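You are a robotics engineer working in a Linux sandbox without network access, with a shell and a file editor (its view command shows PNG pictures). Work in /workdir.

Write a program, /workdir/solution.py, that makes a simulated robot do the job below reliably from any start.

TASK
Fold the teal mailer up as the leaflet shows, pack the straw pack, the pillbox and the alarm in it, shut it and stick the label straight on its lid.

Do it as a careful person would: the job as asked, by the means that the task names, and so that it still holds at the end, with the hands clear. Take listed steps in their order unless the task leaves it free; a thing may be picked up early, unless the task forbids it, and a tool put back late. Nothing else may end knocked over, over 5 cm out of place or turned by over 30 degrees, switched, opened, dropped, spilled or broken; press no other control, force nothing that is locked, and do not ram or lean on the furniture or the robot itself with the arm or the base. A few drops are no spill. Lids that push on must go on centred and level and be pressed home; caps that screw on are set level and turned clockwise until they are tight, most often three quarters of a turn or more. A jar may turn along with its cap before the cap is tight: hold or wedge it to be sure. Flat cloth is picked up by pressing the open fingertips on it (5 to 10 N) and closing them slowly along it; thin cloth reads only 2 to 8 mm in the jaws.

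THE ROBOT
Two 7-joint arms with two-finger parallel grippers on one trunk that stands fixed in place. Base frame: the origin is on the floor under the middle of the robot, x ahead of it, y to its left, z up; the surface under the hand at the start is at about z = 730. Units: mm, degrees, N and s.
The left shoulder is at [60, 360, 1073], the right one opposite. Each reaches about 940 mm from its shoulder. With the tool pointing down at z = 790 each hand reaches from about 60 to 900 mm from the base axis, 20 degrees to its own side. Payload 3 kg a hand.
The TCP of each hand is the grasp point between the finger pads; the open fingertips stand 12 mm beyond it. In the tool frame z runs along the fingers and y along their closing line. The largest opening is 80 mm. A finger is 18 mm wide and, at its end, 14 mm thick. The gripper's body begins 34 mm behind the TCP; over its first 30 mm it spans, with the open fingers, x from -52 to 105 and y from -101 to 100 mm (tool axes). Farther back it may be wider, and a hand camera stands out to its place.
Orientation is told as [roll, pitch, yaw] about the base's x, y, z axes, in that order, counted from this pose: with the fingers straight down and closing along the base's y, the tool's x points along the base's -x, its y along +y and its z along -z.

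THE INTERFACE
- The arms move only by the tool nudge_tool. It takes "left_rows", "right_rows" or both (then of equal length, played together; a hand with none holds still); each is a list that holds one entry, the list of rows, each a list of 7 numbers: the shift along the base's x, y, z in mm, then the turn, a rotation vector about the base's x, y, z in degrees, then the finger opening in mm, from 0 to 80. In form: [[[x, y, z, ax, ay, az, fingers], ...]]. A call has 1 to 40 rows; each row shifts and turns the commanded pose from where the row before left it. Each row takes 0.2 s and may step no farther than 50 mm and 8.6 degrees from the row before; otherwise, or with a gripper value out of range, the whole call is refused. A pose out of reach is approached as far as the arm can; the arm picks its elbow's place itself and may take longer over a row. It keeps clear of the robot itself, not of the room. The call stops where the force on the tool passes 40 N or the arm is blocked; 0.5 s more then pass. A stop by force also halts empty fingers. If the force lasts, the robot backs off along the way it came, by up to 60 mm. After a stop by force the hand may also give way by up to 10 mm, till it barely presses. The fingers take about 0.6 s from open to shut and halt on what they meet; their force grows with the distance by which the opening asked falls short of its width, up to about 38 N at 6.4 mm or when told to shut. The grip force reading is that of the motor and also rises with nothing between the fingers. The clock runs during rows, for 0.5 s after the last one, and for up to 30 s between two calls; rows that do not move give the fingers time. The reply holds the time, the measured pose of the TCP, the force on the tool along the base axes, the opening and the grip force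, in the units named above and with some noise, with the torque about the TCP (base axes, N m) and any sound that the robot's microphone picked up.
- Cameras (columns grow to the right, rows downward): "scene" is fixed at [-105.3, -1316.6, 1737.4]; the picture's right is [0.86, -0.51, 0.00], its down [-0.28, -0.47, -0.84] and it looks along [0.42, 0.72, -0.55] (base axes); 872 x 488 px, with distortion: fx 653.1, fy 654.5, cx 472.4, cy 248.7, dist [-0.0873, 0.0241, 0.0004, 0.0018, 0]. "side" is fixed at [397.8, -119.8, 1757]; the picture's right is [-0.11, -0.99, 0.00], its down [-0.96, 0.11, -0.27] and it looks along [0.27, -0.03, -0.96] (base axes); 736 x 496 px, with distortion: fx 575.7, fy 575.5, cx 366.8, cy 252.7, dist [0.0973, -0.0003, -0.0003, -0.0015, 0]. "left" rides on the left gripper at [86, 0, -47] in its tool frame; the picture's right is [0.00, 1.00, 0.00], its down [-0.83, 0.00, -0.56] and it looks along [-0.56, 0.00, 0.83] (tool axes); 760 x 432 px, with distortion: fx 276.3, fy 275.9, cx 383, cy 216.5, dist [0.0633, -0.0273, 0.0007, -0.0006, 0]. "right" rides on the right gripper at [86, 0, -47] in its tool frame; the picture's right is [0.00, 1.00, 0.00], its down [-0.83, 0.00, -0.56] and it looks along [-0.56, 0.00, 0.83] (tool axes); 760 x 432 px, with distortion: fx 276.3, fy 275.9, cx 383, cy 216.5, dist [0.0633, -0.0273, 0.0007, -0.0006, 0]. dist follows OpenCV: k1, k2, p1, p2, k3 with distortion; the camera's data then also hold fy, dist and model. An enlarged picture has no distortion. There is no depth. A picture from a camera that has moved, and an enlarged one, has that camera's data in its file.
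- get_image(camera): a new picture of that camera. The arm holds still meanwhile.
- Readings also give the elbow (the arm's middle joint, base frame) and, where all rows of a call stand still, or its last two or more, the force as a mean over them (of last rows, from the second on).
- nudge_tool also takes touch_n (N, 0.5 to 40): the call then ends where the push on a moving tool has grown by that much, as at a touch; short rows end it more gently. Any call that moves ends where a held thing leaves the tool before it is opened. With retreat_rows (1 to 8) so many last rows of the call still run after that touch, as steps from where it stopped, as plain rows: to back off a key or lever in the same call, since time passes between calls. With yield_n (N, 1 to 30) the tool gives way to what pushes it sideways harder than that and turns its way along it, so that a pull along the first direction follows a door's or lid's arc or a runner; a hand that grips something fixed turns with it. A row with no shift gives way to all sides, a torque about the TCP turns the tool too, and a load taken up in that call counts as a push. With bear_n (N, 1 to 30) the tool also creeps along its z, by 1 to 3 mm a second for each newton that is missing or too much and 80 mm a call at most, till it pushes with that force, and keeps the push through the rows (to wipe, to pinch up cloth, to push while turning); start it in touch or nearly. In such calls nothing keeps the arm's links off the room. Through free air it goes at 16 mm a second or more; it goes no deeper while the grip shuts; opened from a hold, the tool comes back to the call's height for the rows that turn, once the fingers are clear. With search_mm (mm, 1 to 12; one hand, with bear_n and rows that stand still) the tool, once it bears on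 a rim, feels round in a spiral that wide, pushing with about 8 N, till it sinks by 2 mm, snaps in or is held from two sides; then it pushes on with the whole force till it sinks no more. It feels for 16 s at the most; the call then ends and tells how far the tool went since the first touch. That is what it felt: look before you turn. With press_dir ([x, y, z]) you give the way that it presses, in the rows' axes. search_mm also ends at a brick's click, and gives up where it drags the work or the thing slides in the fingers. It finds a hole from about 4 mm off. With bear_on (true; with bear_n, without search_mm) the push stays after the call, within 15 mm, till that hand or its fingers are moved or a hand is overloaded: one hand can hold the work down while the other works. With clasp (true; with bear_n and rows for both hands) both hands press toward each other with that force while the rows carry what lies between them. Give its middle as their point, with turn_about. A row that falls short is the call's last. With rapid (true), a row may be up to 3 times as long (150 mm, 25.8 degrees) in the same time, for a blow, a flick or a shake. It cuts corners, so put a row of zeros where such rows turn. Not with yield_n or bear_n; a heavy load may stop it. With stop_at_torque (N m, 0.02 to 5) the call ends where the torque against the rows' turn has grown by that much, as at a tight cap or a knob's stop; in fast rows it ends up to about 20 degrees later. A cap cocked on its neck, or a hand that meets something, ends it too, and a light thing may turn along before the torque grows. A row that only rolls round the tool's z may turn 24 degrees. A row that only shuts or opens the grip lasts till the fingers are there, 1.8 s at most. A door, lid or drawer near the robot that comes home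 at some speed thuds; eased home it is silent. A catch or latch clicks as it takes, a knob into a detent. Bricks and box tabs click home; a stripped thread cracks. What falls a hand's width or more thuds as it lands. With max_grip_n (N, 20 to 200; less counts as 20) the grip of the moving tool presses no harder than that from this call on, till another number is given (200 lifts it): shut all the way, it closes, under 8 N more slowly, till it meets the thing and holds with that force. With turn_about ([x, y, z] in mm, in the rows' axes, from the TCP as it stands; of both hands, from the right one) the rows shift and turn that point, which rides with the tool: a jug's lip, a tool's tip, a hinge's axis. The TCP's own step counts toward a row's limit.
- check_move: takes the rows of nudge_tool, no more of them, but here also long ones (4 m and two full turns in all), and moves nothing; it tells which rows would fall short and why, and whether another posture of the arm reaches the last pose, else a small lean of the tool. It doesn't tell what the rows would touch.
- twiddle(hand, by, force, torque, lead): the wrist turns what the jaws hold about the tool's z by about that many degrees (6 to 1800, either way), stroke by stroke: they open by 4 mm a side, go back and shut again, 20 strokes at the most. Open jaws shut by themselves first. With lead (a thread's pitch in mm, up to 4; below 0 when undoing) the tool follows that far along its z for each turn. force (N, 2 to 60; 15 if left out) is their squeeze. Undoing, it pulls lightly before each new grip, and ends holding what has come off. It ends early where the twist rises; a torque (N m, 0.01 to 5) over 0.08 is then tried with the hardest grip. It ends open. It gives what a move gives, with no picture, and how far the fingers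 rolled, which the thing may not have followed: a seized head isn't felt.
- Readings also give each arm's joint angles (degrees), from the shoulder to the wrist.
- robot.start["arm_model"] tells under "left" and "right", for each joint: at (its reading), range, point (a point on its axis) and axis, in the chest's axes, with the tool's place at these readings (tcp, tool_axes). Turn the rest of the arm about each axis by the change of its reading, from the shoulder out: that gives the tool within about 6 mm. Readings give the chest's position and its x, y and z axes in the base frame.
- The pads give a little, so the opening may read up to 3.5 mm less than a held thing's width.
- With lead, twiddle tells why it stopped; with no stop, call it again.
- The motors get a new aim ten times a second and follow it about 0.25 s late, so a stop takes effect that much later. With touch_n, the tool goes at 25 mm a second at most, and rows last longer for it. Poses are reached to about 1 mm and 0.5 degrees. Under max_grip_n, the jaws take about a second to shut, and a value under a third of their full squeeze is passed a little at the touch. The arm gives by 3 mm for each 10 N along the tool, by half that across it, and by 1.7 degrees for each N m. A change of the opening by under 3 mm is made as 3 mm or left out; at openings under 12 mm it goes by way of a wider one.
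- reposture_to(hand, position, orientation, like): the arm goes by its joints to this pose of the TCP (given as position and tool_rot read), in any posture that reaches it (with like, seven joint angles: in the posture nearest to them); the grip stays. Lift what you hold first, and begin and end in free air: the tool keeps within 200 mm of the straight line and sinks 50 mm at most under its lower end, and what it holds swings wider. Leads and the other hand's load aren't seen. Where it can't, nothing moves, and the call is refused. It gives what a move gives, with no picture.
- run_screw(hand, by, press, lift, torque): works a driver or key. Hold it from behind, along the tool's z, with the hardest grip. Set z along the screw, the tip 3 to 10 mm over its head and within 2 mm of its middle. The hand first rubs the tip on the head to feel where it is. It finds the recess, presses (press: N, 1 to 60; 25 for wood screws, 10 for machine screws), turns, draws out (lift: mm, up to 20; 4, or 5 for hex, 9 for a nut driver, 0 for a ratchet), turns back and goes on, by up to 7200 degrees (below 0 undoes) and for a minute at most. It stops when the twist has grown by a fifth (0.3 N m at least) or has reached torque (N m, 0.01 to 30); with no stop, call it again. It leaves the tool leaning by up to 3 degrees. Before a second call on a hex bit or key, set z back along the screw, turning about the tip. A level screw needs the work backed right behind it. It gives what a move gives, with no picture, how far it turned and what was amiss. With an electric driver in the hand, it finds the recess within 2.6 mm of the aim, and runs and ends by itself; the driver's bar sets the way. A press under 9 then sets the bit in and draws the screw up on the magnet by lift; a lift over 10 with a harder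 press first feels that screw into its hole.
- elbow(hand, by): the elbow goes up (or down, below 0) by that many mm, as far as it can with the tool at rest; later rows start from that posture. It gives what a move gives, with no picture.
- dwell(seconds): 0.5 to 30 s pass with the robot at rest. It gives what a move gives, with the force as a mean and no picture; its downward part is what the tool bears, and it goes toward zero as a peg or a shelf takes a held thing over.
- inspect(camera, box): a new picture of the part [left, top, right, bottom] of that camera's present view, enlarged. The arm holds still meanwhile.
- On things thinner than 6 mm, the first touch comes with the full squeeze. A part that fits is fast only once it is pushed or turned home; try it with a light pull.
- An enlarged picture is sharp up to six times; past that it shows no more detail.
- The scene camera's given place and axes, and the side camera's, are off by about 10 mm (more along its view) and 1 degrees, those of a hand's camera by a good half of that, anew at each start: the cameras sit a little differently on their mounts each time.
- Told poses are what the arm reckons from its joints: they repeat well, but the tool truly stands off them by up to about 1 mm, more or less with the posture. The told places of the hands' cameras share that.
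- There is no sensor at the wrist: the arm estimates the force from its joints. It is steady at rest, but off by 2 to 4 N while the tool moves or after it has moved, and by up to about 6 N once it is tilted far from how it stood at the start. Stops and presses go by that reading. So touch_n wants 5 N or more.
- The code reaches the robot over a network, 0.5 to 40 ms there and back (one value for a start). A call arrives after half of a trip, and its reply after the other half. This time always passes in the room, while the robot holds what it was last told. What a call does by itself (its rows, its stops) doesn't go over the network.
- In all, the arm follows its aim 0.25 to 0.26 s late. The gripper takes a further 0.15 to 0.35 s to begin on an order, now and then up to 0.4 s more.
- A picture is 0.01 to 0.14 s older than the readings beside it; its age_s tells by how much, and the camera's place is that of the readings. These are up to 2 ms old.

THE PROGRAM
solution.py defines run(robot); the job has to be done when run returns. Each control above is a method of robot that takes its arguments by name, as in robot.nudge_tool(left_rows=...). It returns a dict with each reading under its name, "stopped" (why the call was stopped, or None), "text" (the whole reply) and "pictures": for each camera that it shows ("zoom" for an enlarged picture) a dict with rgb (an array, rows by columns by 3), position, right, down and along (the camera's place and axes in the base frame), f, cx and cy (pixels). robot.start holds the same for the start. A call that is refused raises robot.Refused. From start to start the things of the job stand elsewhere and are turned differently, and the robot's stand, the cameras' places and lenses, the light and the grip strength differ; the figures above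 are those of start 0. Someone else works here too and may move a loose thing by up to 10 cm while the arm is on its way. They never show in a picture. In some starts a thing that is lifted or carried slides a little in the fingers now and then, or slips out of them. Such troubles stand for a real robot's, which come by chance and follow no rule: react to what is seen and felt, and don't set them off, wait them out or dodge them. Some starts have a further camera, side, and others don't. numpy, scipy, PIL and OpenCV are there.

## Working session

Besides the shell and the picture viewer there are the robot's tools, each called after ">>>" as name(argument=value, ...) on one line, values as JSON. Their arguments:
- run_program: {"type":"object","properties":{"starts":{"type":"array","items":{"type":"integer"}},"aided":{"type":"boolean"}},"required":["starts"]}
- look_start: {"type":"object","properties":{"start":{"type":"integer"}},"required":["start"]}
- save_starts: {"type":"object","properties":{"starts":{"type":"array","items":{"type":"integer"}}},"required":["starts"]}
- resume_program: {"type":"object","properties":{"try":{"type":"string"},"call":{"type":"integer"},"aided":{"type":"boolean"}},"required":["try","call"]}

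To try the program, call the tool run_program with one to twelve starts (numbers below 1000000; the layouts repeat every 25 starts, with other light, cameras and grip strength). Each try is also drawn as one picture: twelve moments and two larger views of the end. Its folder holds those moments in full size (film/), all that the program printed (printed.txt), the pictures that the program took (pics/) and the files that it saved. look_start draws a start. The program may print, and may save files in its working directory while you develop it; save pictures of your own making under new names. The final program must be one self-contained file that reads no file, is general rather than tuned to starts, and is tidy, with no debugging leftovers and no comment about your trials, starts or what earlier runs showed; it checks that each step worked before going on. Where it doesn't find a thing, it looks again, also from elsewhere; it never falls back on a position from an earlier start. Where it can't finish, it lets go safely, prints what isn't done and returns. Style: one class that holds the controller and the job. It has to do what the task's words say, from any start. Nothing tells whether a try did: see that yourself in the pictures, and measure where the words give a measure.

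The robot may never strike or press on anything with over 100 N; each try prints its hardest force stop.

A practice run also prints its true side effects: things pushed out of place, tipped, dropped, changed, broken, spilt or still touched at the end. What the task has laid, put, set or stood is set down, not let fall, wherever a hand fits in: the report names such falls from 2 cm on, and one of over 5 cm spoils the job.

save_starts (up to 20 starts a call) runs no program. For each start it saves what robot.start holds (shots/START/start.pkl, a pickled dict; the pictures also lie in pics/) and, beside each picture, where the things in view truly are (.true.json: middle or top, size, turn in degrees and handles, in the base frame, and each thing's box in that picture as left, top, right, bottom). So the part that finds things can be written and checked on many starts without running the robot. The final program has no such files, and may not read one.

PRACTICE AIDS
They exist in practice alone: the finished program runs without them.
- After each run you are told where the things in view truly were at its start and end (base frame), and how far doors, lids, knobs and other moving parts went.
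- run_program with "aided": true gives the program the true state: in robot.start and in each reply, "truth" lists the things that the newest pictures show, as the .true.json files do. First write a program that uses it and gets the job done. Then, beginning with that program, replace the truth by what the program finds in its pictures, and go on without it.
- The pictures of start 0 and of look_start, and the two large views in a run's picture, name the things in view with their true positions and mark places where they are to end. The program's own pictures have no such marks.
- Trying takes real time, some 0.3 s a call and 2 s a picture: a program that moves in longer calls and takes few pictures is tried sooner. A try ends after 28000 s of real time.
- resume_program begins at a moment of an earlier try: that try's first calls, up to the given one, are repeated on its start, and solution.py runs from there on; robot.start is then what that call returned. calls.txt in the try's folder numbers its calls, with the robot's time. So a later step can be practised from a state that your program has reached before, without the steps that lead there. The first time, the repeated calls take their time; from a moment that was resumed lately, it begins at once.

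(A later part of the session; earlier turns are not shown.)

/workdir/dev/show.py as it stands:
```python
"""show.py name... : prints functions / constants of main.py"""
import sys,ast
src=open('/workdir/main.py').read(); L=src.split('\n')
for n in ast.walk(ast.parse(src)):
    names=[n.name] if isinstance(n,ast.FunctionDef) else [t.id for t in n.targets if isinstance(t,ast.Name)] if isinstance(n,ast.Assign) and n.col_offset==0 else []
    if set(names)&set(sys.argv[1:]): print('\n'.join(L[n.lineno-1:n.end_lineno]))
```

>>> run_program(starts=[16,12,7,6,23,1], aided=true)

```text
start 16: the program ran to its end; ended at 1541 s after 791 calls; force stops 8, the hardest at 51 N; side effects: none; picture: runs/077_start16/film.png
truly, at the start (base frame, mm): teal mailer middle [387.0, 33.0, 731.0], turned -81.0 degrees; straw pack middle [494.0, 496.0, 738.0], turned -2.0 degrees; teal mailer inside top [391.0, 34.0, 733.0], turned -81.0 degrees; pillbox middle [432.0, 360.0, 738.0], turned 139.0 degrees; alarm middle [468.0, 258.0, 737.0], turned 141.0 degrees; label middle [467.0, -302.0, 805.0], turned -119.0 degrees; teal mailer left inner wall middle [356.0, 224.0, 731.0], turned to -0.0 degrees (shut 90.0, open 0.0); teal mailer left wall top middle [362.0, 191.0, 731.0], turned to -0.0 degrees (shut 90.0, open 0.0); teal mailer left outer wall middle [367.0, 157.0, 731.0], turned to -0.0 degrees (shut 90.0, open 0.0); teal mailer left back ear middle [450.0, 157.0, 731.0], turned to 0.0 degrees (shut 90.0, open 0.0); teal mailer left lid wing middle [533.0, 163.0, 731.0], turned to 0.0 degrees (shut 90.0, open 0.0); teal mailer right lid wing middle [566.0, -45.0, 731.0], turned to 0.0 degrees (shut 90.0, open 0.0); teal mailer left front ear middle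 [289.0, 131.0, 731.0], turned to -0.0 degrees (shut 90.0, open 0.0); teal mailer right back ear middle [485.0, -65.0, 731.0], turned to 0.0 degrees (shut 90.0, open 0.0); label feeder middle [505.0, -323.0, 767.0], turned -119.0 degrees; teal mailer right inner wall middle [417.0, -158.0, 731.0], turned to -0.0 degrees (shut 90.0, open 0.0)
truly, at the end (base frame, mm): teal mailer middle [497.0, 57.0, 731.0], turned -91.0 degrees; straw pack middle [503.0, 74.0, 741.0], turned -92.0 degrees; teal mailer inside top [501.0, 57.0, 733.0], turned -91.0 degrees; pillbox middle [490.0, 31.0, 769.0], turned 98.0 degrees; alarm middle [528.0, 66.0, 753.0], turned 89.0 degrees; label middle [467.0, -302.0, 805.0], turned -119.0 degrees; teal mailer right wall top middle [496.0, -33.0, 795.0], turned to 89.8 degrees (shut 90.0, open 0.0); teal mailer left wall top middle [499.0, 148.0, 794.0], turned to 90.6 degrees (shut 90.0, open 0.0); teal mailer right lid wing middle [495.0, -25.0, 781.0], turned to 88.2 degrees (shut 90.0, open 0.0); teal mailer left lid wing middle [498.0, 139.0, 781.0], turned to 90.2 degrees (shut 90.0, open 0.0); teal mailer right outer wall middle [496.0, -36.0, 763.0], turned to 89.6 degrees (shut 90.0, open 0.0); teal mailer left outer wall middle [499.0, 151.0, 763.0], turned to 89.6 degrees (shut 90.0, open 0.0); teal mailer right inner wall middle [496.0, -29.0, 764.0], turned to 90.3 degrees (shut 90.0, open 0.0); teal mailer left inner wall middle [499.0, 144.0, 764.0], turned to 88.7 degrees (shut 90.0, open 0.0); teal mailer right back ear middle [525.0, -33.0, 762.0], turned to 89.4 degrees (shut 90.0, open 0.0); teal mailer right front ear middle [467.0, -32.0, 762.0], turned to 89.4 degrees (shut 90.0, open 0.0)
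truly, parts that move: teal mailer left inner wall turns from 90 (shut) to 0 (open) degrees: -0 at the start, -0 to 110.1 on the way, 88.7 at the end; teal mailer left wall top turns from 90 (shut) to 0 (open) degrees: -0 at the start, -0 to 97.9 on the way, 90.6 at the end; teal mailer left outer wall turns from 90 (shut) to 0 (open) degrees: -0 at the start, -0.1 to 90.4 on the way, 89.6 at the end; teal mailer left back ear turns from 90 (shut) to 0 (open) degrees: 0 at the start, -22.3 to 148.9 on the way, 89.4 at the end; teal mailer left lid wing turns from 90 (shut) to 0 (open) degrees: 0 at the start, -2.2 to 157.9 on the way, 90.2 at the end; teal mailer right lid wing turns from 90 (shut) to 0 (open) degrees: 0 at the start, -1.4 to 157.5 on the way, 88.2 at the end; teal mailer left front ear turns from 90 (shut) to 0 (open) degrees: -0 at the start, -21.2 to 154.6 on the way, 89.4 at the end; teal mailer right back ear turns from 90 (shut) to 0 (open) degrees: 0 at the start, -9.4 to 150.3 on the way, 89.4 at the end
Interrupted: the blank does not get to the edge of the table
Interrupted: the blank does not get to the edge of the table
Interrupted: stopped in row 3 (left hand): the force on the tool passed its limit at 51 N (the readings are from after the stop); the commanded pose is now the measured one
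Interrupted: stopped in row 5 (left hand): the force on the tool passed its limit at 47 N (the readings are from after the stop); the commanded pose is now the measured one
Interrupted: stopped in row 4 (left hand): the force on the tool passed its limit at 49 N (the readings are from after the stop); the commanded pose is now the measured one
Interrupted: stopped in row 4 (left hand): the force on the tool passed its limit at 43 N (the readings are from after the stop); the commanded pose is now the measured one
Gave up (no success in 4 tries). Not done: shut the lid; stick the label on; smooth the label down.

start 12: the program ran to its end; ended at 1708 s after 865 calls; force stops 0; side effects: none; picture: runs/077_start12/film.png
truly, at the start (base frame, mm): teal mailer middle [661.0, -107.0, 731.0], turned 47.0 degrees; straw pack middle [502.0, 226.0, 738.0], turned 155.0 degrees; teal mailer inside top [658.0, -104.0, 733.0], turned 47.0 degrees; pillbox middle [757.0, 207.0, 738.0], turned 23.0 degrees; alarm middle [618.0, 281.0, 737.0], turned 10.0 degrees; label middle [573.0, -445.0, 805.0], turned -95.0 degrees; teal mailer left wall top middle [552.0, -224.0, 731.0], turned to -0.0 degrees (shut 90.0, open 0.0); teal mailer left inner wall middle [529.0, -248.0, 731.0], turned to -0.0 degrees (shut 90.0, open 0.0); teal mailer left outer wall middle [575.0, -198.0, 731.0], turned to -0.0 degrees (shut 90.0, open 0.0); teal mailer left front ear middle [644.0, -245.0, 731.0], turned to -0.0 degrees (shut 90.0, open 0.0); teal mailer left back ear middle [524.0, -133.0, 731.0], turned to 0.0 degrees (shut 90.0, open 0.0); label feeder middle [616.0, -449.0, 767.0], turned -95.0 degrees; teal mailer front wall middle [721.0, -163.0, 731.0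], turned to 0.0 degrees (shut 90.0, open 0.0); teal mailer left lid wing middle [469.0, -71.0, 731.0], turned to 0.0 degrees (shut 90.0, open 0.0); teal mailer back wall middle [600.0, -50.0, 731.0], turned to -0.0 degrees (shut 90.0, open 0.0); teal mailer lid middle [541.0, 5.0, 731.0], turned to -0.0 degrees (shut 90.0, open 0.0)
truly, at the end (base frame, mm): teal mailer middle [479.0, -3.0, 731.0], turned -89.0 degrees; straw pack middle [483.0, -4.0, 741.0], turned 91.0 degrees; teal mailer inside top [483.0, -3.0, 733.0], turned -89.0 degrees; pillbox middle [481.0, 7.0, 757.0], turned 91.0 degrees; alarm middle [481.0, -5.0, 772.0], turned 90.0 degrees; label middle [480.0, -22.0, 794.0], turned -88.0 degrees; teal mailer right wall top middle [480.0, -94.0, 794.0], turned to 93.9 degrees (shut 90.0, open 0.0); teal mailer left wall top middle [477.0, 87.0, 794.0], turned to 90.9 degrees (shut 90.0, open 0.0); teal mailer right lid wing middle [482.0, -84.0, 769.0], turned to 94.4 degrees (shut 90.0, open 0.0); teal mailer right outer wall middle [480.0, -97.0, 763.0], turned to 89.6 degrees (shut 90.0, open 0.0); teal mailer left lid wing middle [479.0, 77.0, 769.0], turned to 94.4 degrees (shut 90.0, open 0.0); teal mailer right inner wall middle [480.0, -90.0, 763.0], turned to 85.5 degrees (shut 90.0, open 0.0); teal mailer left outer wall middle [477.0, 90.0, 763.0], turned to 89.6 degrees (shut 90.0, open 0.0); teal mailer right front ear middle [451.0, -94.0, 762.0], turned to 89.4 degrees (shut 90.0, open 0.0); teal mailer left inner wall middle [477.0, 83.0, 764.0], turned to 88.5 degrees (shut 90.0, open 0.0); teal mailer right back ear middle [509.0, -93.0, 761.0], turned to 89.5 degrees (shut 90.0, open 0.0)
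truly, parts that move: teal mailer left wall top turns from 90 (shut) to 0 (open) degrees: -0 at the start, -0 to 98 on the way, 90.9 at the end; teal mailer left inner wall turns from 90 (shut) to 0 (open) degrees: -0 at the start, -0 to 104.9 on the way, 88.5 at the end; teal mailer left outer wall turns from 90 (shut) to 0 (open) degrees: -0 at the start, -0.1 to 90.4 on the way, 89.6 at the end; teal mailer left front ear turns from 90 (shut) to 0 (open) degrees: -0 at the start, -21.9 to 157.4 on the way, 89.4 at the end; teal mailer left back ear turns from 90 (shut) to 0 (open) degrees: 0 at the start, -26.5 to 148.4 on the way, 89.5 at the end; teal mailer front wall turns from 90 (shut) to 0 (open) degrees: 0 at the start, 0 to 144.3 on the way, 89.3 at the end; teal mailer left lid wing turns from 90 (shut) to 0 (open) degrees: 0 at the start, -1.6 to 158.5 on the way, 94.4 at the end; teal mailer back wall turns from 90 (shut) to 0 (open) degrees: -0 at the start, -0 to 147.3 on the way, 91.1 at the end
Interrupted: the pillbox could not be made out
Interrupted: the pillbox could not be made out
Interrupted: the pillbox could not be made out
Interrupted: the pillbox could not be made out
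Interrupted: no success in 4 tries
The mailer is folded, packed, shut and labelled.

start 7: the program ran to its end; ended at 1202 s after 559 calls; force stops 0; side effects: none; picture: runs/077_start7/film.png
truly, at the start (base frame, mm): teal mailer middle [451.0, -75.0, 731.0], turned -94.0 degrees; straw pack middle [593.0, 173.0, 738.0], turned -101.0 degrees; teal mailer inside top [455.0, -75.0, 733.0], turned -94.0 degrees; pillbox middle [715.0, 296.0, 738.0], turned 106.0 degrees; alarm middle [525.0, 284.0, 737.0], turned -1.0 degrees; label middle [631.0, -442.0, 805.0], turned -120.0 degrees; teal mailer right back ear middle [525.0, -193.0, 731.0], turned to 0.0 degrees (shut 90.0, open 0.0); teal mailer right lid wing middle [608.0, -192.0, 731.0], turned to 0.0 degrees (shut 90.0, open 0.0); teal mailer right outer wall middle [442.0, -200.0, 731.0], turned to -0.0 degrees (shut 90.0, open 0.0); teal mailer right wall top middle [440.0, -235.0, 731.0], turned to -0.0 degrees (shut 90.0, open 0.0); teal mailer right inner wall middle [438.0, -268.0, 731.0], turned to -0.0 degrees (shut 90.0, open 0.0); teal mailer back wall middle [534.0, -81.0, 731.0], turned to -0.0 degrees (shut 90.0, open 0.0); teal mailer lid middle [615.0, -87.0, 731.0], turned to -0.0 degrees (shut 90.0, open 0.0); teal mailer tuck flap middle [693.0, -92.0, 731.0], turned to -0.0 degrees (shut 90.0, open 0.0); teal mailer left inner wall middle [465.0, 118.0, 731.0], turned to -0.0 degrees (shut 90.0, open 0.0); teal mailer right front ear middle [362.0, -182.0, 731.0], turned to -0.0 degrees (shut 90.0, open 0.0)
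truly, at the end (base frame, mm): teal mailer middle [477.0, -1.0, 731.0], turned -87.0 degrees; straw pack middle [481.0, -1.0, 741.0], turned -89.0 degrees; teal mailer inside top [481.0, 0.0, 733.0], turned -87.0 degrees; pillbox middle [481.0, 0.0, 757.0], turned 93.0 degrees; alarm middle [479.0, -3.0, 772.0], turned -87.0 degrees; label middle [477.0, -19.0, 794.0], turned -88.0 degrees; teal mailer left wall top middle [473.0, 89.0, 794.0], turned to 90.5 degrees (shut 90.0, open 0.0); teal mailer right wall top middle [482.0, -91.0, 794.0], turned to 93.6 degrees (shut 90.0, open 0.0); teal mailer left lid wing middle [475.0, 80.0, 769.0], turned to 94.2 degrees (shut 90.0, open 0.0); teal mailer right lid wing middle [483.0, -81.0, 769.0], turned to 94.3 degrees (shut 90.0, open 0.0); teal mailer left outer wall middle [473.0, 93.0, 763.0], turned to 89.6 degrees (shut 90.0, open 0.0); teal mailer right outer wall middle [482.0, -94.0, 763.0], turned to 89.6 degrees (shut 90.0, open 0.0); teal mailer left inner wall middle [473.0, 86.0, 764.0], turned to 88.8 degrees (shut 90.0, open 0.0); teal mailer right inner wall middle [481.0, -87.0, 763.0], turned to 85.8 degrees (shut 90.0, open 0.0); teal mailer right front ear middle [452.0, -92.0, 762.0], turned to 89.4 degrees (shut 90.0, open 0.0); teal mailer left back ear middle [501.0, 91.0, 761.0], turned to 89.5 degrees (shut 90.0, open 0.0)
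truly, parts that move: teal mailer right back ear turns from 90 (shut) to 0 (open) degrees: 0 at the start, -10.4 to 150.6 on the way, 89.5 at the end; teal mailer right lid wing turns from 90 (shut) to 0 (open) degrees: 0 at the start, -1.4 to 159.9 on the way, 94.3 at the end; teal mailer right outer wall turns from 90 (shut) to 0 (open) degrees: -0 at the start, -0.1 to 90.5 on the way, 89.6 at the end; teal mailer right wall top turns from 90 (shut) to 0 (open) degrees: -0 at the start, -0 to 93.8 on the way, 93.6 at the end; teal mailer right inner wall turns from 90 (shut) to 0 (open) degrees: -0 at the start, -0 to 117.1 on the way, 85.8 at the end; teal mailer back wall turns from 90 (shut) to 0 (open) degrees: -0 at the start, -0 to 146.5 on the way, 91.1 at the end; teal mailer lid turns from 90 (shut) to 0 (open) degrees: -0 at the start, -101.2 to 91.5 on the way, 91.5 at the end; teal mailer tuck flap turns from 90 (shut) to 0 (open) degrees: -0 at the start, -1.2 to 118.3 on the way, 88.1 at the end
Interrupted: the item slipped out of the fingers
The mailer is folded, packed, shut and labelled.

start 6: the program ran to its end; ended at 1173 s after 542 calls; force stops 0; side effects: pillbox was let fall 2 cm into its place; picture: runs/077_start6/film.png
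truly, at the start (base frame, mm): teal mailer middle [420.0, -37.0, 731.0], turned -94.0 degrees; straw pack middle [598.0, 343.0, 738.0], turned -98.0 degrees; teal mailer inside top [424.0, -38.0, 733.0], turned -94.0 degrees; pillbox middle [693.0, 340.0, 738.0], turned 52.0 degrees; alarm middle [385.0, 362.0, 737.0], turned -114.0 degrees; label middle [622.0, -354.0, 805.0], turned -68.0 degrees; teal mailer left inner wall middle [432.0, 156.0, 731.0], turned to -0.0 degrees (shut 90.0, open 0.0); teal mailer back wall middle [503.0, -43.0, 731.0], turned to -0.0 degrees (shut 90.0, open 0.0); teal mailer right back ear middle [494.0, -155.0, 731.0], turned to 0.0 degrees (shut 90.0, open 0.0); teal mailer left wall top middle [430.0, 122.0, 731.0], turned to -0.0 degrees (shut 90.0, open 0.0); teal mailer right outer wall middle [412.0, -162.0, 731.0], turned to -0.0 degrees (shut 90.0, open 0.0); teal mailer lid middle [584.0, -48.0, 731.0], turned to -0.0 degrees (shut 90.0, open 0.0); teal mailer right lid wing middle [577.0, -153.0, 731.0], turned to 0.0 degrees (shut 90.0, open 0.0); teal mailer left outer wall middle [428.0, 87.0, 731.0], turned to -0.0 degrees (shut 90.0, open 0.0); teal mailer right wall top middle [410.0, -197.0, 731.0], turned to -0.0 degrees (shut 90.0, open 0.0); teal mailer front wall middle [337.0, -32.0, 731.0], turned to 0.0 degrees (shut 90.0, open 0.0)
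truly, at the end (base frame, mm): teal mailer middle [472.0, -15.0, 731.0], turned -86.0 degrees; straw pack middle [479.0, -10.0, 741.0], turned -88.0 degrees; teal mailer inside top [476.0, -14.0, 733.0], turned -86.0 degrees; pillbox middle [477.0, -36.0, 757.0], turned 93.0 degrees; alarm middle [477.0, -59.0, 772.0], turned -86.0 degrees; label middle [473.0, -35.0, 794.0], turned -85.0 degrees; teal mailer left wall top middle [466.0, 75.0, 795.0], turned to 90.1 degrees (shut 90.0, open 0.0); teal mailer right wall top middle [478.0, -105.0, 794.0], turned to 93.5 degrees (shut 90.0, open 0.0); teal mailer right lid wing middle [479.0, -97.0, 769.0], turned to 89.1 degrees (shut 90.0, open 0.0); teal mailer left lid wing middle [468.0, 67.0, 769.0], turned to 91.0 degrees (shut 90.0, open 0.0); teal mailer right outer wall middle [478.0, -108.0, 763.0], turned to 89.6 degrees (shut 90.0, open 0.0); teal mailer left outer wall middle [466.0, 79.0, 763.0], turned to 89.6 degrees (shut 90.0, open 0.0); teal mailer left inner wall middle [467.0, 72.0, 764.0], turned to 89.2 degrees (shut 90.0, open 0.0); teal mailer right inner wall middle [478.0, -101.0, 763.0], turned to 85.8 degrees (shut 90.0, open 0.0); teal mailer right front ear middle [449.0, -106.0, 762.0], turned to 89.4 degrees (shut 90.0, open 0.0); teal mailer left back ear middle [495.0, 77.0, 761.0], turned to 89.5 degrees (shut 90.0, open 0.0)
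truly, parts that move: teal mailer left inner wall turns from 90 (shut) to 0 (open) degrees: -0 at the start, -0 to 113.3 on the way, 89.2 at the end; teal mailer back wall turns from 90 (shut) to 0 (open) degrees: -0 at the start, -0 to 147 on the way, 91.1 at the end; teal mailer right back ear turns from 90 (shut) to 0 (open) degrees: 0 at the start, -11.3 to 151.5 on the way, 89.5 at the end; teal mailer left wall top turns from 90 (shut) to 0 (open) degrees: -0 at the start, -0 to 98 on the way, 90.1 at the end; teal mailer right outer wall turns from 90 (shut) to 0 (open) degrees: -0 at the start, -0.1 to 90.5 on the way, 89.6 at the end; teal mailer lid turns from 90 (shut) to 0 (open) degrees: -0 at the start, -101.5 to 91.5 on the way, 91.5 at the end; teal mailer right lid wing turns from 90 (shut) to 0 (open) degrees: 0 at the start, 0 to 158.7 on the way, 89.1 at the end; teal mailer left outer wall turns from 90 (shut) to 0 (open) degrees: -0 at the start, -0.1 to 90.4 on the way, 89.6 at the end
The mailer is folded, packed, shut and labelled.

start 23: the program ran to its end; ended at 465 s after 264 calls; force stops 0; side effects: none; picture: runs/077_start23/film.png
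truly, at the start (base frame, mm): teal mailer middle [439.0, -27.0, 731.0], turned -69.0 degrees; straw pack middle [528.0, 374.0, 738.0], turned -150.0 degrees; teal mailer inside top [442.0, -25.0, 733.0], turned -69.0 degrees; pillbox middle [619.0, 284.0, 738.0], turned 9.0 degrees; alarm middle [478.0, 250.0, 737.0], turned -132.0 degrees; label middle [483.0, -383.0, 805.0], turned -64.0 degrees; teal mailer right inner wall middle [508.0, -207.0, 731.0], turned to -0.0 degrees (shut 90.0, open 0.0); label feeder middle [522.0, -364.0, 767.0], turned -64.0 degrees; teal mailer right back ear middle [555.0, -102.0, 731.0], turned to 0.0 degrees (shut 90.0, open 0.0); teal mailer right wall top middle [496.0, -176.0, 731.0], turned to -0.0 degrees (shut 90.0, open 0.0); teal mailer right lid wing middle [630.0, -65.0, 731.0], turned to 0.0 degrees (shut 90.0, open 0.0); teal mailer right outer wall middle [484.0, -143.0, 731.0], turned to -0.0 degrees (shut 90.0, open 0.0); teal mailer left lid wing middle [554.0, 131.0, 731.0], turned to 0.0 degrees (shut 90.0, open 0.0); teal mailer right front ear middle [403.0, -161.0, 731.0], turned to -0.0 degrees (shut 90.0, open 0.0); teal mailer back wall middle [516.0, 3.0, 731.0], turned to -0.0 degrees (shut 90.0, open 0.0); teal mailer lid middle [592.0, 33.0, 731.0], turned to -0.0 degrees (shut 90.0, open 0.0)
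truly, at the end (base frame, mm): teal mailer middle [439.0, -27.0, 731.0], turned -69.0 degrees; straw pack middle [697.0, 461.0, 738.0], turned -90.0 degrees; teal mailer inside top [442.0, -25.0, 733.0], turned -69.0 degrees; pillbox middle [619.0, 284.0, 738.0], turned 9.0 degrees; alarm middle [478.0, 250.0, 737.0], turned -132.0 degrees; label middle [483.0, -383.0, 805.0], turned -64.0 degrees; teal mailer left back ear middle [474.0, 108.0, 731.0], turned to 0.0 degrees (shut 90.0, open 0.0); teal mailer right front ear middle [403.0, -161.0, 731.0], turned to -0.0 degrees (shut 90.0, open 0.0); teal mailer left wall top middle [381.0, 123.0, 731.0], turned to -0.0 degrees (shut 90.0, open 0.0); teal mailer right wall top middle [496.0, -176.0, 731.0], turned to -0.0 degrees (shut 90.0, open 0.0); teal mailer left outer wall middle [394.0, 90.0, 731.0], turned to -0.0 degrees (shut 90.0, open 0.0); teal mailer left inner wall middle [369.0, 154.0, 731.0], turned to -0.0 degrees (shut 90.0, open 0.0); teal mailer right inner wall middle [508.0, -207.0, 731.0], turned to -0.0 degrees (shut 90.0, open 0.0); teal mailer right outer wall middle [484.0, -143.0, 731.0], turned to -0.0 degrees (shut 90.0, open 0.0); teal mailer left lid wing middle [554.0, 131.0, 731.0], turned to 0.0 degrees (shut 90.0, open 0.0); label feeder middle [522.0, -364.0, 767.0], turned -64.0 degrees
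truly, parts that move: teal mailer right inner wall turns from 90 (shut) to 0 (open) degrees: -0 at the start, -0 to -0 on the way, -0 at the end; teal mailer right back ear turns from 90 (shut) to 0 (open) degrees: 0 at the start, 0 to 0 on the way, 0 at the end; teal mailer right wall top turns from 90 (shut) to 0 (open) degrees: -0 at the start, -0 to -0 on the way, -0 at the end; teal mailer right lid wing turns from 90 (shut) to 0 (open) degrees: 0 at the start, 0 to 0 on the way, 0 at the end; teal mailer right outer wall turns from 90 (shut) to 0 (open) degrees: -0 at the start, -0 to -0 on the way, -0 at the end; teal mailer left lid wing turns from 90 (shut) to 0 (open) degrees: 0 at the start, 0 to 0 on the way, 0 at the end; teal mailer right front ear turns from 90 (shut) to 0 (open) degrees: -0 at the start, -0 to -0 on the way, -0 at the end; teal mailer back wall turns from 90 (shut) to 0 (open) degrees: -0 at the start, -0 to -0 on the way, -0 at the end
Interrupted: the pillbox could not be made out
Interrupted: the pillbox could not be made out
Interrupted: the pillbox could not be made out
Interrupted: the pillbox could not be made out
Gave up (no success in 4 tries). Not done: make room; raise the front wall; raise the back wall; fold in the right back ear; fold in the right front ear; fold in the left back ear; fold in the left front ear; roll the right side over; roll the left side over; fold the tuck flap; fold the right wing; fold the left wing; pack the straw pack; pack the pillbox; pack the alarm; raise the lid; shut the lid; stick the label on; smooth the label down.

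start 1: the program ran to its end; ended at 1161 s after 533 calls; force stops 0; side effects: alarm was let fall 3 cm into its place; picture: runs/077_start1/film.png
truly, at the start (base frame, mm): teal mailer middle [587.0, 11.0, 731.0], turned -77.0 degrees; straw pack middle [718.0, 434.0, 738.0], turned -97.0 degrees; teal mailer inside top [591.0, 12.0, 733.0], turned -77.0 degrees; pillbox middle [807.0, 318.0, 738.0], turned 124.0 degrees; alarm middle [572.0, 371.0, 737.0], turned -153.0 degrees; label middle [725.0, -372.0, 805.0], turned -102.0 degrees; teal mailer left inner wall middle [544.0, 200.0, 731.0], turned to -0.0 degrees (shut 90.0, open 0.0); teal mailer left wall top middle [552.0, 167.0, 731.0], turned to -0.0 degrees (shut 90.0, open 0.0); teal mailer left outer wall middle [559.0, 133.0, 731.0], turned to -0.0 degrees (shut 90.0, open 0.0); teal mailer left front ear middle [483.0, 103.0, 731.0], turned to -0.0 degrees (shut 90.0, open 0.0); teal mailer front wall middle [506.0, -7.0, 731.0], turned to 0.0 degrees (shut 90.0, open 0.0); teal mailer right front ear middle [532.0, -116.0, 731.0], turned to -0.0 degrees (shut 90.0, open 0.0); teal mailer left back ear middle [642.0, 139.0, 731.0], turned to 0.0 degrees (shut 90.0, open 0.0); teal mailer right outer wall middle [614.0, -111.0, 731.0], turned to -0.0 degrees (shut 90.0, open 0.0); teal mailer left lid wing middle [724.0, 150.0, 731.0], turned to 0.0 degrees (shut 90.0, open 0.0); teal mailer right wall top middle [622.0, -145.0, 731.0], turned to -0.0 degrees (shut 90.0, open 0.0)
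truly, at the end (base frame, mm): teal mailer middle [485.0, -4.0, 731.0], turned -89.0 degrees; straw pack middle [492.0, -12.0, 741.0], turned -88.0 degrees; teal mailer inside top [489.0, -4.0, 733.0], turned -89.0 degrees; pillbox middle [488.0, -24.0, 757.0], turned 122.0 degrees; alarm middle [493.0, 52.0, 762.0], turned -89.0 degrees; label middle [487.0, -24.0, 794.0], turned -88.0 degrees; teal mailer right wall top middle [486.0, -94.0, 795.0], turned to 89.5 degrees (shut 90.0, open 0.0); teal mailer left wall top middle [483.0, 87.0, 795.0], turned to 88.4 degrees (shut 90.0, open 0.0); teal mailer right lid wing middle [487.0, -86.0, 769.0], turned to 89.2 degrees (shut 90.0, open 0.0); teal mailer left lid wing middle [485.0, 79.0, 769.0], turned to 89.0 degrees (shut 90.0, open 0.0); teal mailer right outer wall middle [486.0, -97.0, 763.0], turned to 89.6 degrees (shut 90.0, open 0.0); teal mailer left outer wall middle [483.0, 90.0, 763.0], turned to 89.6 degrees (shut 90.0, open 0.0); teal mailer right inner wall middle [486.0, -90.0, 764.0], turned to 89.8 degrees (shut 90.0, open 0.0); teal mailer left inner wall middle [483.0, 83.0, 764.0], turned to 90.9 degrees (shut 90.0, open 0.0); teal mailer right front ear middle [457.0, -94.0, 762.0], turned to 89.4 degrees (shut 90.0, open 0.0); teal mailer right back ear middle [514.0, -93.0, 761.0], turned to 89.5 degrees (shut 90.0, open 0.0)
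truly, parts that move: teal mailer left inner wall turns from 90 (shut) to 0 (open) degrees: -0 at the start, -0 to 106.8 on the way, 90.9 at the end; teal mailer left wall top turns from 90 (shut) to 0 (open) degrees: -0 at the start, -0 to 97.9 on the way, 88.4 at the end; teal mailer left outer wall turns from 90 (shut) to 0 (open) degrees: -0 at the start, -0.1 to 90.4 on the way, 89.6 at the end; teal mailer left front ear turns from 90 (shut) to 0 (open) degrees: -0 at the start, -22.7 to 152.6 on the way, 89.4 at the end; teal mailer front wall turns from 90 (shut) to 0 (open) degrees: 0 at the start, 0 to 144.6 on the way, 89.3 at the end; teal mailer right front ear turns from 90 (shut) to 0 (open) degrees: -0 at the start, -22.7 to 157.4 on the way, 89.4 at the end; teal mailer left back ear turns from 90 (shut) to 0 (open) degrees: 0 at the start, -22.4 to 147.9 on the way, 89.5 at the end; teal mailer right outer wall turns from 90 (shut) to 0 (open) degrees: -0 at the start, -0.1 to 90.5 on the way, 89.6 at the end
The mailer is folded, packed, shut and labelled.
```

```bash
cd /workdir; cat dev/L.sh; for s in 16 12 7 6 23 1; do tail -1 runs/077_start$s/log.txt; done; for s in 16 6 1; do echo == $s; W=170 dev/L.sh 077_start$s 13 16 | grep -v "^      approach\|posture"; done
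```

```text
#!/bin/bash
# L.sh run from to  : log lines between STEP from and STEP to
sed -n "/^STEP $2 /,/^STEP $3 /p" /workdir/runs/$1/log.txt | cut -c1-${W:-175} | sed 's/  */ /g; s/\[ /[/g; s/ \]/]/g'
END call 791 t 1540.9 real 1509
END call 865 t 1708.2 real 1713
END call 559 t 1201.3 real 1330
END call 542 t 1172.6 real 1288
END call 264 t 465.0 real 464
END call 533 t 1161.1 real 1263
== 16
STEP 13 pack the straw pack call 670 t 1329.0
 find straw pack 1 [693.8 486. 89.8] err [-0.2 -1. -0.2]
 find straw pack 1 [694. 485.8 90.] err [0. -1.2 0.]
 feel c677 l[-427 192 8] e[0 0 0] F[0 -3 2] g54/0 [0.1 -0.8 0.4] 
 feel c679 l[-427 192 20] e[0 0 0] F[-2 -2 0] g34/26 [0.1 -0.8 0.4] 
 held straw pack [0. -0.2 -2.2] (array([1.3, -0.2, 11.5]), array([0. , 0. , 12.3]), -90.0, 10)
 approach c683 l[0 3 51] e[0 0 -1] F[-1 -2 1] g34/27 [-0.1 -0.6 0.2] 
 STOP call 684 stopped in row 7 (left hand): the force on the tool changed by as much as was asked; the commanded pose now lies on the row's line
 feel c684 l[-1 3 27] e[0 0 0] F[0 -3 0] g34/27 [-0.1 -0.1 0.2] 
 leave c686 l[1 -41 170] e[1 -1 0] F[-1 -2 1] g41/0 [-0.9 -0.9 0.2] 
 look c690 t1362 [499.4 60. -90.3] err [0.5 -0.4 0.3] share 0.96 fw 90/90 bw 90/90 l -61/-61 tf 71/70 rlw 95/94 llw 93/91 cpu 1
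 packed straw pack True (array([-1. , 4.6, 11.]), np.float64(0.3219145264316552), 0)
STEP 14 pack the pillbox call 690 t 1361.5
 find pillbox 1 [423.5 536.2 90.] err [-0.5 -0.8 -1.]
 find pillbox 1 [424. 537. 90.2] err [0. 0. -0.8]
 feel c697 l[-476 -77 8] e[0 1 0] F[-2 -3 1] g50/0 [0.3 -0.1 0.3] 
 feel c699 l[-476 -78 19] e[0 0 -1] F[0 -1 0] g31/27 [0.3 -0.1 0.3] 
 held pillbox [30. -9. 6.2] (array([-0.8, 0.1, 11.7]), array([0. , 0. , 12.3]), 89.0, 10)
 approach c703 l[29 5 55] e[-1 2 0] F[-3 -4 3] g31/27 [0.5 0.1 0.7] 
 STOP call 704 stopped in row 3 (left hand): the force on the tool changed by as much as was asked; the commanded pose now lies on the row's line
 feel c704 l[29 5 52] e[0 0 0] F[-1 -1 2] g31/27 [0.9 0.2 0.5] 
 leave c706 l[30 -41 170] e[0 -1 0] F[-1 -3 1] g37/0 [2.6 -0.9 0.7] 
 WRONG pillbox [408. 636. -8.] [494.0, 35.0, 757.0]
 look c710 t1392 [499.4 57.7 -90.] err [0.2 -0.4 0.] share 0.95 fw 90/90 bw 89/90 l -60/-61 tf 70/70 rlw 94/94 llw 93/91 cpu 1
 packed pillbox True (array([22.7, -5.4, 27.]), np.float64(0.029140282829985154), 0)
STEP 15 pack the alarm call 710 t 1391.5
 find alarm 1 [694. 258.5 90.] err [0. -2.5 -1.]
 find alarm 1 [694. 258. 92.5] err [0. -3. 1.5]
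 feel c718 l[-200 196 7] e[0 1 -1] F[-2 -3 1] g58/0 [-0.3 -0.8 -0.1] 
 feel c720 l[-200 195 19] e[0 1 -1] F[-1 -1 0] g39/27 [-0.3 -0.8 -0.1] 
 held alarm [6. -7.3 -24.] (array([2.8, -0.1, 12.]), array([0. , 0. , 12.8]), 89.0, 6)
 approach c724 l[1 4 70] e[1 0 -1] F[0 -4 2] g39/27 [0.2 -0.6 0.2] 
 feel c725 l[0 4 45] e[0 1 0] F[-1 -1 1] g39/27 [0.2 -0.6 0.2] 
 leave c727 l[0 -40 169] e[0 0 -1] F[-2 -3 0] g45/0 [0.2 -0.9 0.5] 
 look c731 t1426 [499.3 57.7 -90.2] err [0.2 -0.3 0.2] share 0.94 fw 90/90 bw 90/90 l -61/-61 tf 71/70 rlw 95/94 llw 93/91 cpu 1
 packed alarm True (array([-3.3, 3.7, 42.]), np.float64(-0.8375186614076711), 0)
STEP 16 raise the lid call 731 t 1426.1
== 6
STEP 13 pack the straw pack call 377 t 873.2
 find straw pack 1 [598.5 343. 82.] err [0.5 0. 0.]
 find straw pack 1 [598.8 343.5 82.5] err [0.8 0.5 0.5]
 feel c384 l[-336 143 7] e[1 0 -1] F[0 -1 1] g54/0 [-0.2 -0.5 -0.2] 
 feel c386 l[-336 142 19] e[0 0 -1] F[0 -2 1] g34/40 [-0.2 -0.5 -0.2] 
 held straw pack [0.2 0.8 0.1] (array([0.2, 0.9, 11.2]), array([0. , 0. , 12.3]), -89.0, 10)
 approach c390 l[0 3 51] e[0 0 -1] F[0 -2 0] g34/40 [-0.2 -0.5 -0.1] 
 STOP call 391 stopped in row 7 (left hand): the force on the tool changed by as much as was asked; the commanded pose now lies on the row's line
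 feel c391 l[0 3 27] e[0 0 0] F[-1 -1 1] g34/40 [-0.2 -0.5 -0.1] 
 leave c393 l[0 -41 170] e[0 -1 0] F[-1 0 1] g41/0 [-0.2 -1.5 -0.] 
 look c397 t904 [464.9 3.8 -87.9] err [0.3 -0.4 -0.5] share 0.93 fw 91/90 bw 89/90 l -60/-61 tf 71/69 rlw 97/94 llw 92/91 cpu 1
 packed straw pack True (array([1. , 5.1, 11.]), np.float64(-1.0547967706501993), 0)
STEP 14 pack the pillbox call 397 t 904.2
 find pillbox 1 [694. 340. 53.] err [1. 0. 1.]
 find pillbox 1 [694. 340. 51.] err [1. 0. -1.]
 feel c404 l[-328 241 8] e[-1 0 0] F[-1 -2 1] g50/0 [0.4 -0.4 -0.4] 
 feel c406 l[-328 241 20] e[0 0 0] F[0 -1 -1] g31/41 [0.4 -0.4 -0.4] 
 held pillbox [29.1 -9.8 26.5] (array([-0.3, -0.2, 12.5]), array([0. , 0. , 12.3]), 92.0, 10)
 approach c410 l[28 3 59] e[-1 0 3] F[-3 -3 7] g31/41 [2.4 0.7 0.4] 
 STOP call 411 stopped in row 5 (left hand): the force on the tool changed by as much as was asked; the commanded pose now lies on the row's line
 feel c411 l[29 3 50] e[0 0 0] F[-1 -1 1] g31/41 [3.4 0.4 0.4] 
 leave c413 l[28 -40 170] e[-1 0 0] F[-1 0 0] g37/0 [3.4 0.4 0.4] 
 look c417 t937 [466.3 0.9 -87.5] err [0.4 -0.8 -0.4] share 0.93 fw 91/90 bw 89/90 l -60/-60 tf 70/69 rlw 97/94 llw 91/91 cpu 1
 packed pillbox True (array([24. , 2.7, 27.]), np.float64(-3.5404523909466548), 0)
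STEP 15 pack the alarm call 417 t 936.6
 find alarm 1 [422.5 430. 1.] err [-0.5 -2. 1.]
 find alarm 1 [420. 431.5 178.] err [-3. -0.5 -2.]
 feel c426 l[-433 -27 7] e[-1 0 -1] F[0 -2 0] g58/0 [0.3 -0.9 -0.2] 
 feel c428 l[-433 -27 19] e[-1 0 -1] F[0 -2 0] g39/41 [0.3 -0.9 -0.2] 
 held alarm [-0.8 3.2 1.2] (array([4.7, 0.4, 12.]), array([0. , 0. , 12.8]), -86.0, 6)
 approach c432 l[-1 2 69] e[-1 -1 -1] F[0 -2 1] g39/42 [0.3 -0.6 -0.1] 
 feel c433 l[0 2 44] e[0 -1 -1] F[0 -1 1] g39/42 [0.4 -0.8 -0.2] 
 leave c435 l[-1 -41 168] e[-1 -1 -2] F[0 -1 0] g45/0 [0.4 -0.8 -0.] 
 look c439 t973 [466.5 0.3 -87.4] err [-0.2 -1. -0.4] share 0.95 fw 91/90 bw 90/90 l -60/-60 tf 71/69 rlw 96/94 llw 92/91 cpu 1
 packed alarm True (array([-4.5, 2.7, 42.]), np.float64(1.4278594013973276), 0)
STEP 16 raise the lid call 439 t 972.6
== 1
STEP 13 pack the straw pack call 368 t 851.0
 find straw pack 1 [718. 434. 83.2] err [0. 0. 0.2]
 find straw pack 1 [718.2 434. 83.2] err [0.2 0. 0.2]
 feel c375 l[-432 241 7] e[1 0 -1] F[1 0 0] g54/0 [0.7 0.5 0.] 
 feel c377 l[-432 241 20] e[0 0 0] F[0 0 0] g35/21 [0.7 0.5 0.] 
 held straw pack [0. 0. -0.5] (array([0.9, 0.4, 11.5]), array([0. , 0. , 12.3]), -90.0, 10)
 approach c381 l[1 3 52] e[1 0 0] F[-1 0 1] g35/21 [0.6 0.6 -0.] 
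 feel c382 l[1 3 26] e[1 0 -1] F[0 0 1] g35/22 [0.6 0.6 -0.] 
 leave c384 l[1 -41 169] e[1 -1 -1] F[0 0 0] g44/0 [0.6 -0.4 0.2] 
 look c388 t886 [479.3 -0. -89.4] err [1. 0.6 0.] share 0.93 fw 90/90 bw 90/90 l -60/-60 tf 70/69 rlw 98/96 llw 95/93 cpu 1
 packed straw pack True (array([1. , 5.6, 11.]), np.float64(0.3854163321979627), 0)
STEP 14 pack the pillbox call 388 t 886.4
 find pillbox 1 [807. 318. 125.] err [0. 0. 1.]
 find pillbox 1 [806.5 318. 124.] err [-0.5 0. 0.]
 feel c395 l[-314 331 7] e[0 0 -1] F[0 1 0] g50/0 [0.7 0.2 0.3] 
 feel c397 l[-314 331 19] e[0 0 -1] F[0 0 0] g31/22 [0.7 0.2 0.3] 
 held pillbox [37.5 10.5 3.] (array([1.2, 0.9, 11.6]), array([0. , 0. , 12.3]), 90.0, 10)
 approach c401 l[37 3 56] e[0 0 1] F[-2 -1 5] g31/22 [1.2 0.2 0.1] 
 STOP call 402 stopped in row 3 (left hand): the force on the tool changed by as much as was asked; the commanded pose now lies on the row's line
 feel c402 l[38 4 54] e[0 0 0] F[0 0 1] g31/22 [1.5 0.2 0.1] 
 leave c404 l[37 -40 170] e[0 0 0] F[0 -1 0] g37/0 [1.5 0.2 0.1] 
 look c408 t920 [479.6 -0.8 -89.4] err [1.2 -0.1 0.4] share 0.91 fw 90/90 bw 90/90 l -59/-60 tf 70/69 rlw 99/96 llw 95/93 cpu 1
 packed pillbox True (array([37.2, 3. , 51.]), np.float64(-4.5575842931075385), 25)
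STEP 15 pack the alarm call 408 t 919.5
 find alarm 1 [573. 371. 27.8] err [1. 0. 0.8]
 find alarm 1 [570.8 370. 28.5] err [-1.2 -1. 1.5]
 feel c415 l[-369 95 7] e[1 0 -1] F[-1 1 1] g58/0 [1.2 -0.1 0.4] 
 feel c417 l[-369 95 19] e[0 0 -1] F[-1 1 0] g40/22 [1.2 -0.1 0.4] 
 held alarm [-2.2 0.4 4.] (array([1.1, 0.8, 11.9]), array([0. , 0. , 12.8]), -90.0, 6)
 approach c421 l[1 2 69] e[1 -1 -2] F[0 0 0] g40/22 [1. -0.1 0.3] 
 STOP call 422 stopped in row 4 (left hand): the force on the tool changed by as much as was asked; the commanded pose now lies on the row's line
 feel c422 l[1 3 64] e[0 0 0] F[0 1 0] g40/22 [1.7 0.1 0.] 
 leave c424 l[0 -40 171] e[0 0 1] F[-1 0 0] g45/0 [1.7 -0.1 -0.] 
 look c428 t949 [479.7 -1.7 -89.5] err [0.8 0.3 0.1] share 0.90 fw 90/90 bw 89/90 l -59/-60 tf 70/69 rlw 98/96 llw 94/93 cpu 1
 packed alarm True (array([-37.7, 7.6, 37.]), np.float64(-2.4983790489371813), 20)
STEP 16 raise the lid call 428 t 949.0
```

```bash
cd /workdir; python dev/show.py fit_solid filled covered colour_votes coloured name_colours COLOURS packing_path grips_for; W=170 dev/L.sh 077_start23 1 2 | head -24;  W=170 dev/L.sh 077_start7 13 16 | grep -v "^ approach\|posture\|leave\|find "
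```

```text
COLOURS = {'table': (140, 125, 97), 'pink': (165, 100, 120), 'red': (125, 40, 35),
           'orange': (150, 75, 32), 'yellow': (150, 120, 28), 'green': (45, 95, 48),
           'teal': (40, 88, 86), 'blue': (40, 63, 112), 'violet': (78, 45, 108),
           'grey': (80, 80, 77), 'white': (180, 177, 166), 'black': (42, 44, 46)}
def name_colours(rgb):
    """For each pixel, the number of the nearest in PALETTE; hue counts more than brightness."""
    def features(colours):
        logs = np.log(colours + 10)
        return logs - 0.72 * logs.mean(-1, keepdims=True)

    known = features(np.array([colour for _, colour in PALETTE], np.float32))
    seen = features(cv2.GaussianBlur(rgb, (0, 0), 0.7))
    return np.argmax(seen @ known.T - (known ** 2).sum(1) / 2, -1).astype(np.uint8)
def coloured(view, names):
    return np.array([name in names.split() for name, _ in PALETTE])[view['colours']]
def colour_votes(view, wanted, tolerated='grey'):
    """+1 where a view shows the wanted colours, 0 where tolerated ones or the robot, else -1."""
    return np.float32(np.where(coloured(view, wanted), 1, coloured(view, tolerated) - 1)) * view['free']
def covered(views, votes, corners):
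    """The sum of the views' votes within the outline of a solid."""
    return sum(overlap(vote, [hull(project(view, corners))]) for view, vote in zip(views, votes))
def filled(views, colours, corners):
    """The share of a solid's visible outline that shows certain colours."""
    shown = covered(views, [coloured(view, colours) * view['free'] for view in views], corners)
    return shown / max(150, covered(views, [view['free'] for view in views], corners))
def fit_solid(views, colours, corners_at, start, steps):
    """Finds the values for which a solid's outline covers certain colours best; and their share."""
    votes = [colour_votes(view, colours) for view in views]
    values, _ = climb(lambda values: covered(views, votes, corners_at(values)), start, steps, 5)
    return values, filled(views, colours, corners_at(values))
def grips_for(name):
    """Ways to grip an item, in its own frame: (pose, width, awkwardness). Only 0 to 10 can pack."""
    length, width = THINGS[name][0][:2]
    ways = [(camera, width, shift) for camera in (0, 180) for shift in (0, -18, 18)]
    ways += [(camera, length, 0) for camera in (90, 270) if length < 70]
    return [(pose((shift, 0, 8), tool(camera, lean, camera + 180), min(span + 18, 80)), span,
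             abs(shift) / 4 + lean + 25 * (span != width))
            for camera, span, shift in ways for lean in (0, 20, 32, 44)]
def packing_path(shift, width, z):
    """Takes an item, gripped 8 mm over its foot, down between the front wall and the lid."""
    lean = 10 if z < 30 else 6
    low = max(z + 9 + width / 2 * cos_sin(lean)[1], 27)

    def tip(y, height, jaws=0):
        return pose((shift, y, height), tool(0, lean, -90), jaws)

    return dict(bring=([tip(-30, 130)], 25, 8),
                approach=([tip(-15, 95), tip(3, low + 25)], 15, 8),
                lower=([tip(3, low)], 4, 8),
                leave=([tip(3, low + 25, width + 6), tip(-15, 95, width + 6), tip(-40, 170, width + 6)], 15, 8))
STEP 1 make room call 13 t 15.0
 plan edge 288.0 584.0 leaflet [766. 20. -86.] blank [439.6 -27.8 -68.8] wall [358. -20. -90.] tray [540 160 -90] lid [480 0 -90]
 look c16 t44 [439.3 -28.1 -68.9] err [-1.8 -0.2 -0.2] share 0.97 cpu 1
 find straw pack 1 [531. 376. 30.] err [3. 2. 0.]
 find straw pack 1 [567.2 333. 26.5] err [-0.8 -1. 0.5]
 find straw pack 1 [566.5 333.5 26.5] err [-1.5 -0.5 0.5]
 feel c25 l[-292 267 8] e[1 0 0] F[0 0 2] g54/0 [-1.1 0.1 -0.1] 
 feel c27 l[-293 267 20] e[0 0 0] F[1 0 0] g35/28 [-1.1 0.1 -0.1] 
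 park straw pack [566.5 333.5 26.5] -> [698. 459. 90.]
 feel c29 l[-378 424 15] e[0 0 0] F[0 -1 0] g35/28 [-1.6 0.1 -0.3] 
 feel c30 l[-378 423 8] e[0 -1 0] F[-1 0 1] g35/28 [-1.6 0.1 -0.3] 
 look c35 t79 [439.2 -28. -68.8] err [-1.6 -0.1 -0.2] share 0.98 cpu 1
 find pillbox 1 [619.8 284.5 9.] err [0.8 0.5 0.]
 find pillbox 1 None err None
 find pillbox 4 [622.5 281. 8.2] err [3.5 -3. -0.8]
 find pillbox 1 [619.8 284. 9.] err [0.8 0. 0.]
 find pillbox 1 None err None
 find pillbox 4 [622.5 283. 9.] err [3.5 -1. 0.]
 find pillbox 1 [616. 284. 7.] err [-3. 0. -2.]
 find pillbox 1 None err None
 find pillbox 4 [622.8 283. 8.8] err [3.8 -1. -0.2]
 find pillbox 1 [619. 284. 9.] err [0. 0. 0.]
 find pillbox 1 None err None
 find pillbox 4 [621.5 280. 7.] err [2.5 -4. -2.]
STEP 13 pack the straw pack call 378 t 873.5
 feel c387 l[-384 -61 7] e[0 0 -1] F[-2 1 0] g54/0 [0.1 0.2 -0.1] 
 feel c389 l[-385 -61 19] e[-1 -1 -1] F[-1 0 -1] g34/30 [0.1 0.2 -0.1] 
 held straw pack [-1.9 0.2 0.2] (array([-0.6, -0.8, 10.9]), array([0. , 0. , 12.3]), -90.0, 10)
 STOP call 394 stopped in row 7 (left hand): the force on the tool changed by as much as was asked; the commanded pose now lies on the row's line
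 feel c394 l[-1 3 27] e[0 0 0] F[-3 0 1] g34/31 [0.2 0.2 -0.1] 
 look c400 t910 [475.4 0.9 -87.5] err [-0.1 0.1 -0.3] share 0.95 fw 90/90 bw 90/90 l -60/-61 tf 70/70 rlw 96/94 llw 96/94 cpu 1
 packed straw pack True (array([1.1, 4.6, 11.]), np.float64(-1.4594159238952358), 0)
STEP 14 pack the pillbox call 400 t 910.4
 feel c407 l[-285 251 8] e[0 0 0] F[-2 1 -1] g50/0 [-0.1 0.6 -0.5] 
 feel c409 l[-285 251 20] e[0 0 0] F[-1 0 -2] g31/31 [-0.1 0.6 -0.5] 
 held pillbox [7.5 -0.2 -1.1] (array([-0.3, -0.9, 14.1]), array([0. , 0. , 12.3]), 92.0, 10)
 feel c414 l[-1 3 31] e[-1 0 0] F[-3 -1 3] g31/31 [-0.1 0.1 -0.3] 
 look c420 t944 [475.5 1. -87.5] err [0. 0. -0.3] share 0.94 fw 90/90 bw 89/90 l -60/-61 tf 70/70 rlw 95/94 llw 96/94 cpu 1
 packed pillbox True (array([0.2, 3.5, 27.]), np.float64(-0.47961832500800483), 0)
STEP 15 pack the alarm call 420 t 943.6
 feel c427 l[-281 59 8] e[-1 0 0] F[-2 0 -1] g58/0 [0.1 0.5 -0.5] 
 feel c429 l[-281 60 20] e[0 0 0] F[-2 -1 -1] g39/31 [0.1 0.5 -0.5] 
 STOP call 430 stopped in row 12 (left hand): the held thing left the tool; the commanded pose is now the measured one
 SOUND call 430 heard: thud
 INTERRUPTED the item slipped out of the fingers ['in_place:1914', 'pack:1806', 'check_hold:1765']
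 at c431 l[0 -31 130] e[0 -1 0] F[-2 0 0] g0/21 [0. 0. -0.3] 
 look c435 t968 [475.3 1. -87.4] err [0.1 0.2 -0.5] share 0.95 fw 90/90 bw 89/90 l -60/-61 tf 70/70 rlw 96/94 llw 95/94 cpu 1
 packed alarm False (array([-209.3, 41.4, 7.]), np.float64(71.35823261087268), 0)
 feel c442 l[-209 40 7] e[0 1 -1] F[-3 0 -1] g58/0 [0.2 0.3 -0.4] 
 feel c444 l[-208 40 19] e[1 1 -1] F[-3 -1 -2] g39/31 [0.2 0.3 -0.4] 
 held alarm [-7.1 4.7 0.] (array([-1.4, -0.7, 11.9]), array([0. , 0. , 12.8]), -87.0, 6)
 feel c449 l[1 3 45] e[1 0 -1] F[-2 0 -1] g39/31 [0.1 0.2 -0.5] 
 look c455 t999 [475.2 1.2 -87.4] err [0.3 0.3 -0.4] share 0.93 fw 90/90 bw 89/90 l -60/-61 tf 70/70 rlw 96/94 llw 96/94 cpu 1
 packed alarm True (array([2.4, 2.7, 42.]), np.float64(0.43041173749337247), 0)
STEP 16 raise the lid call 455 t 999.0
```

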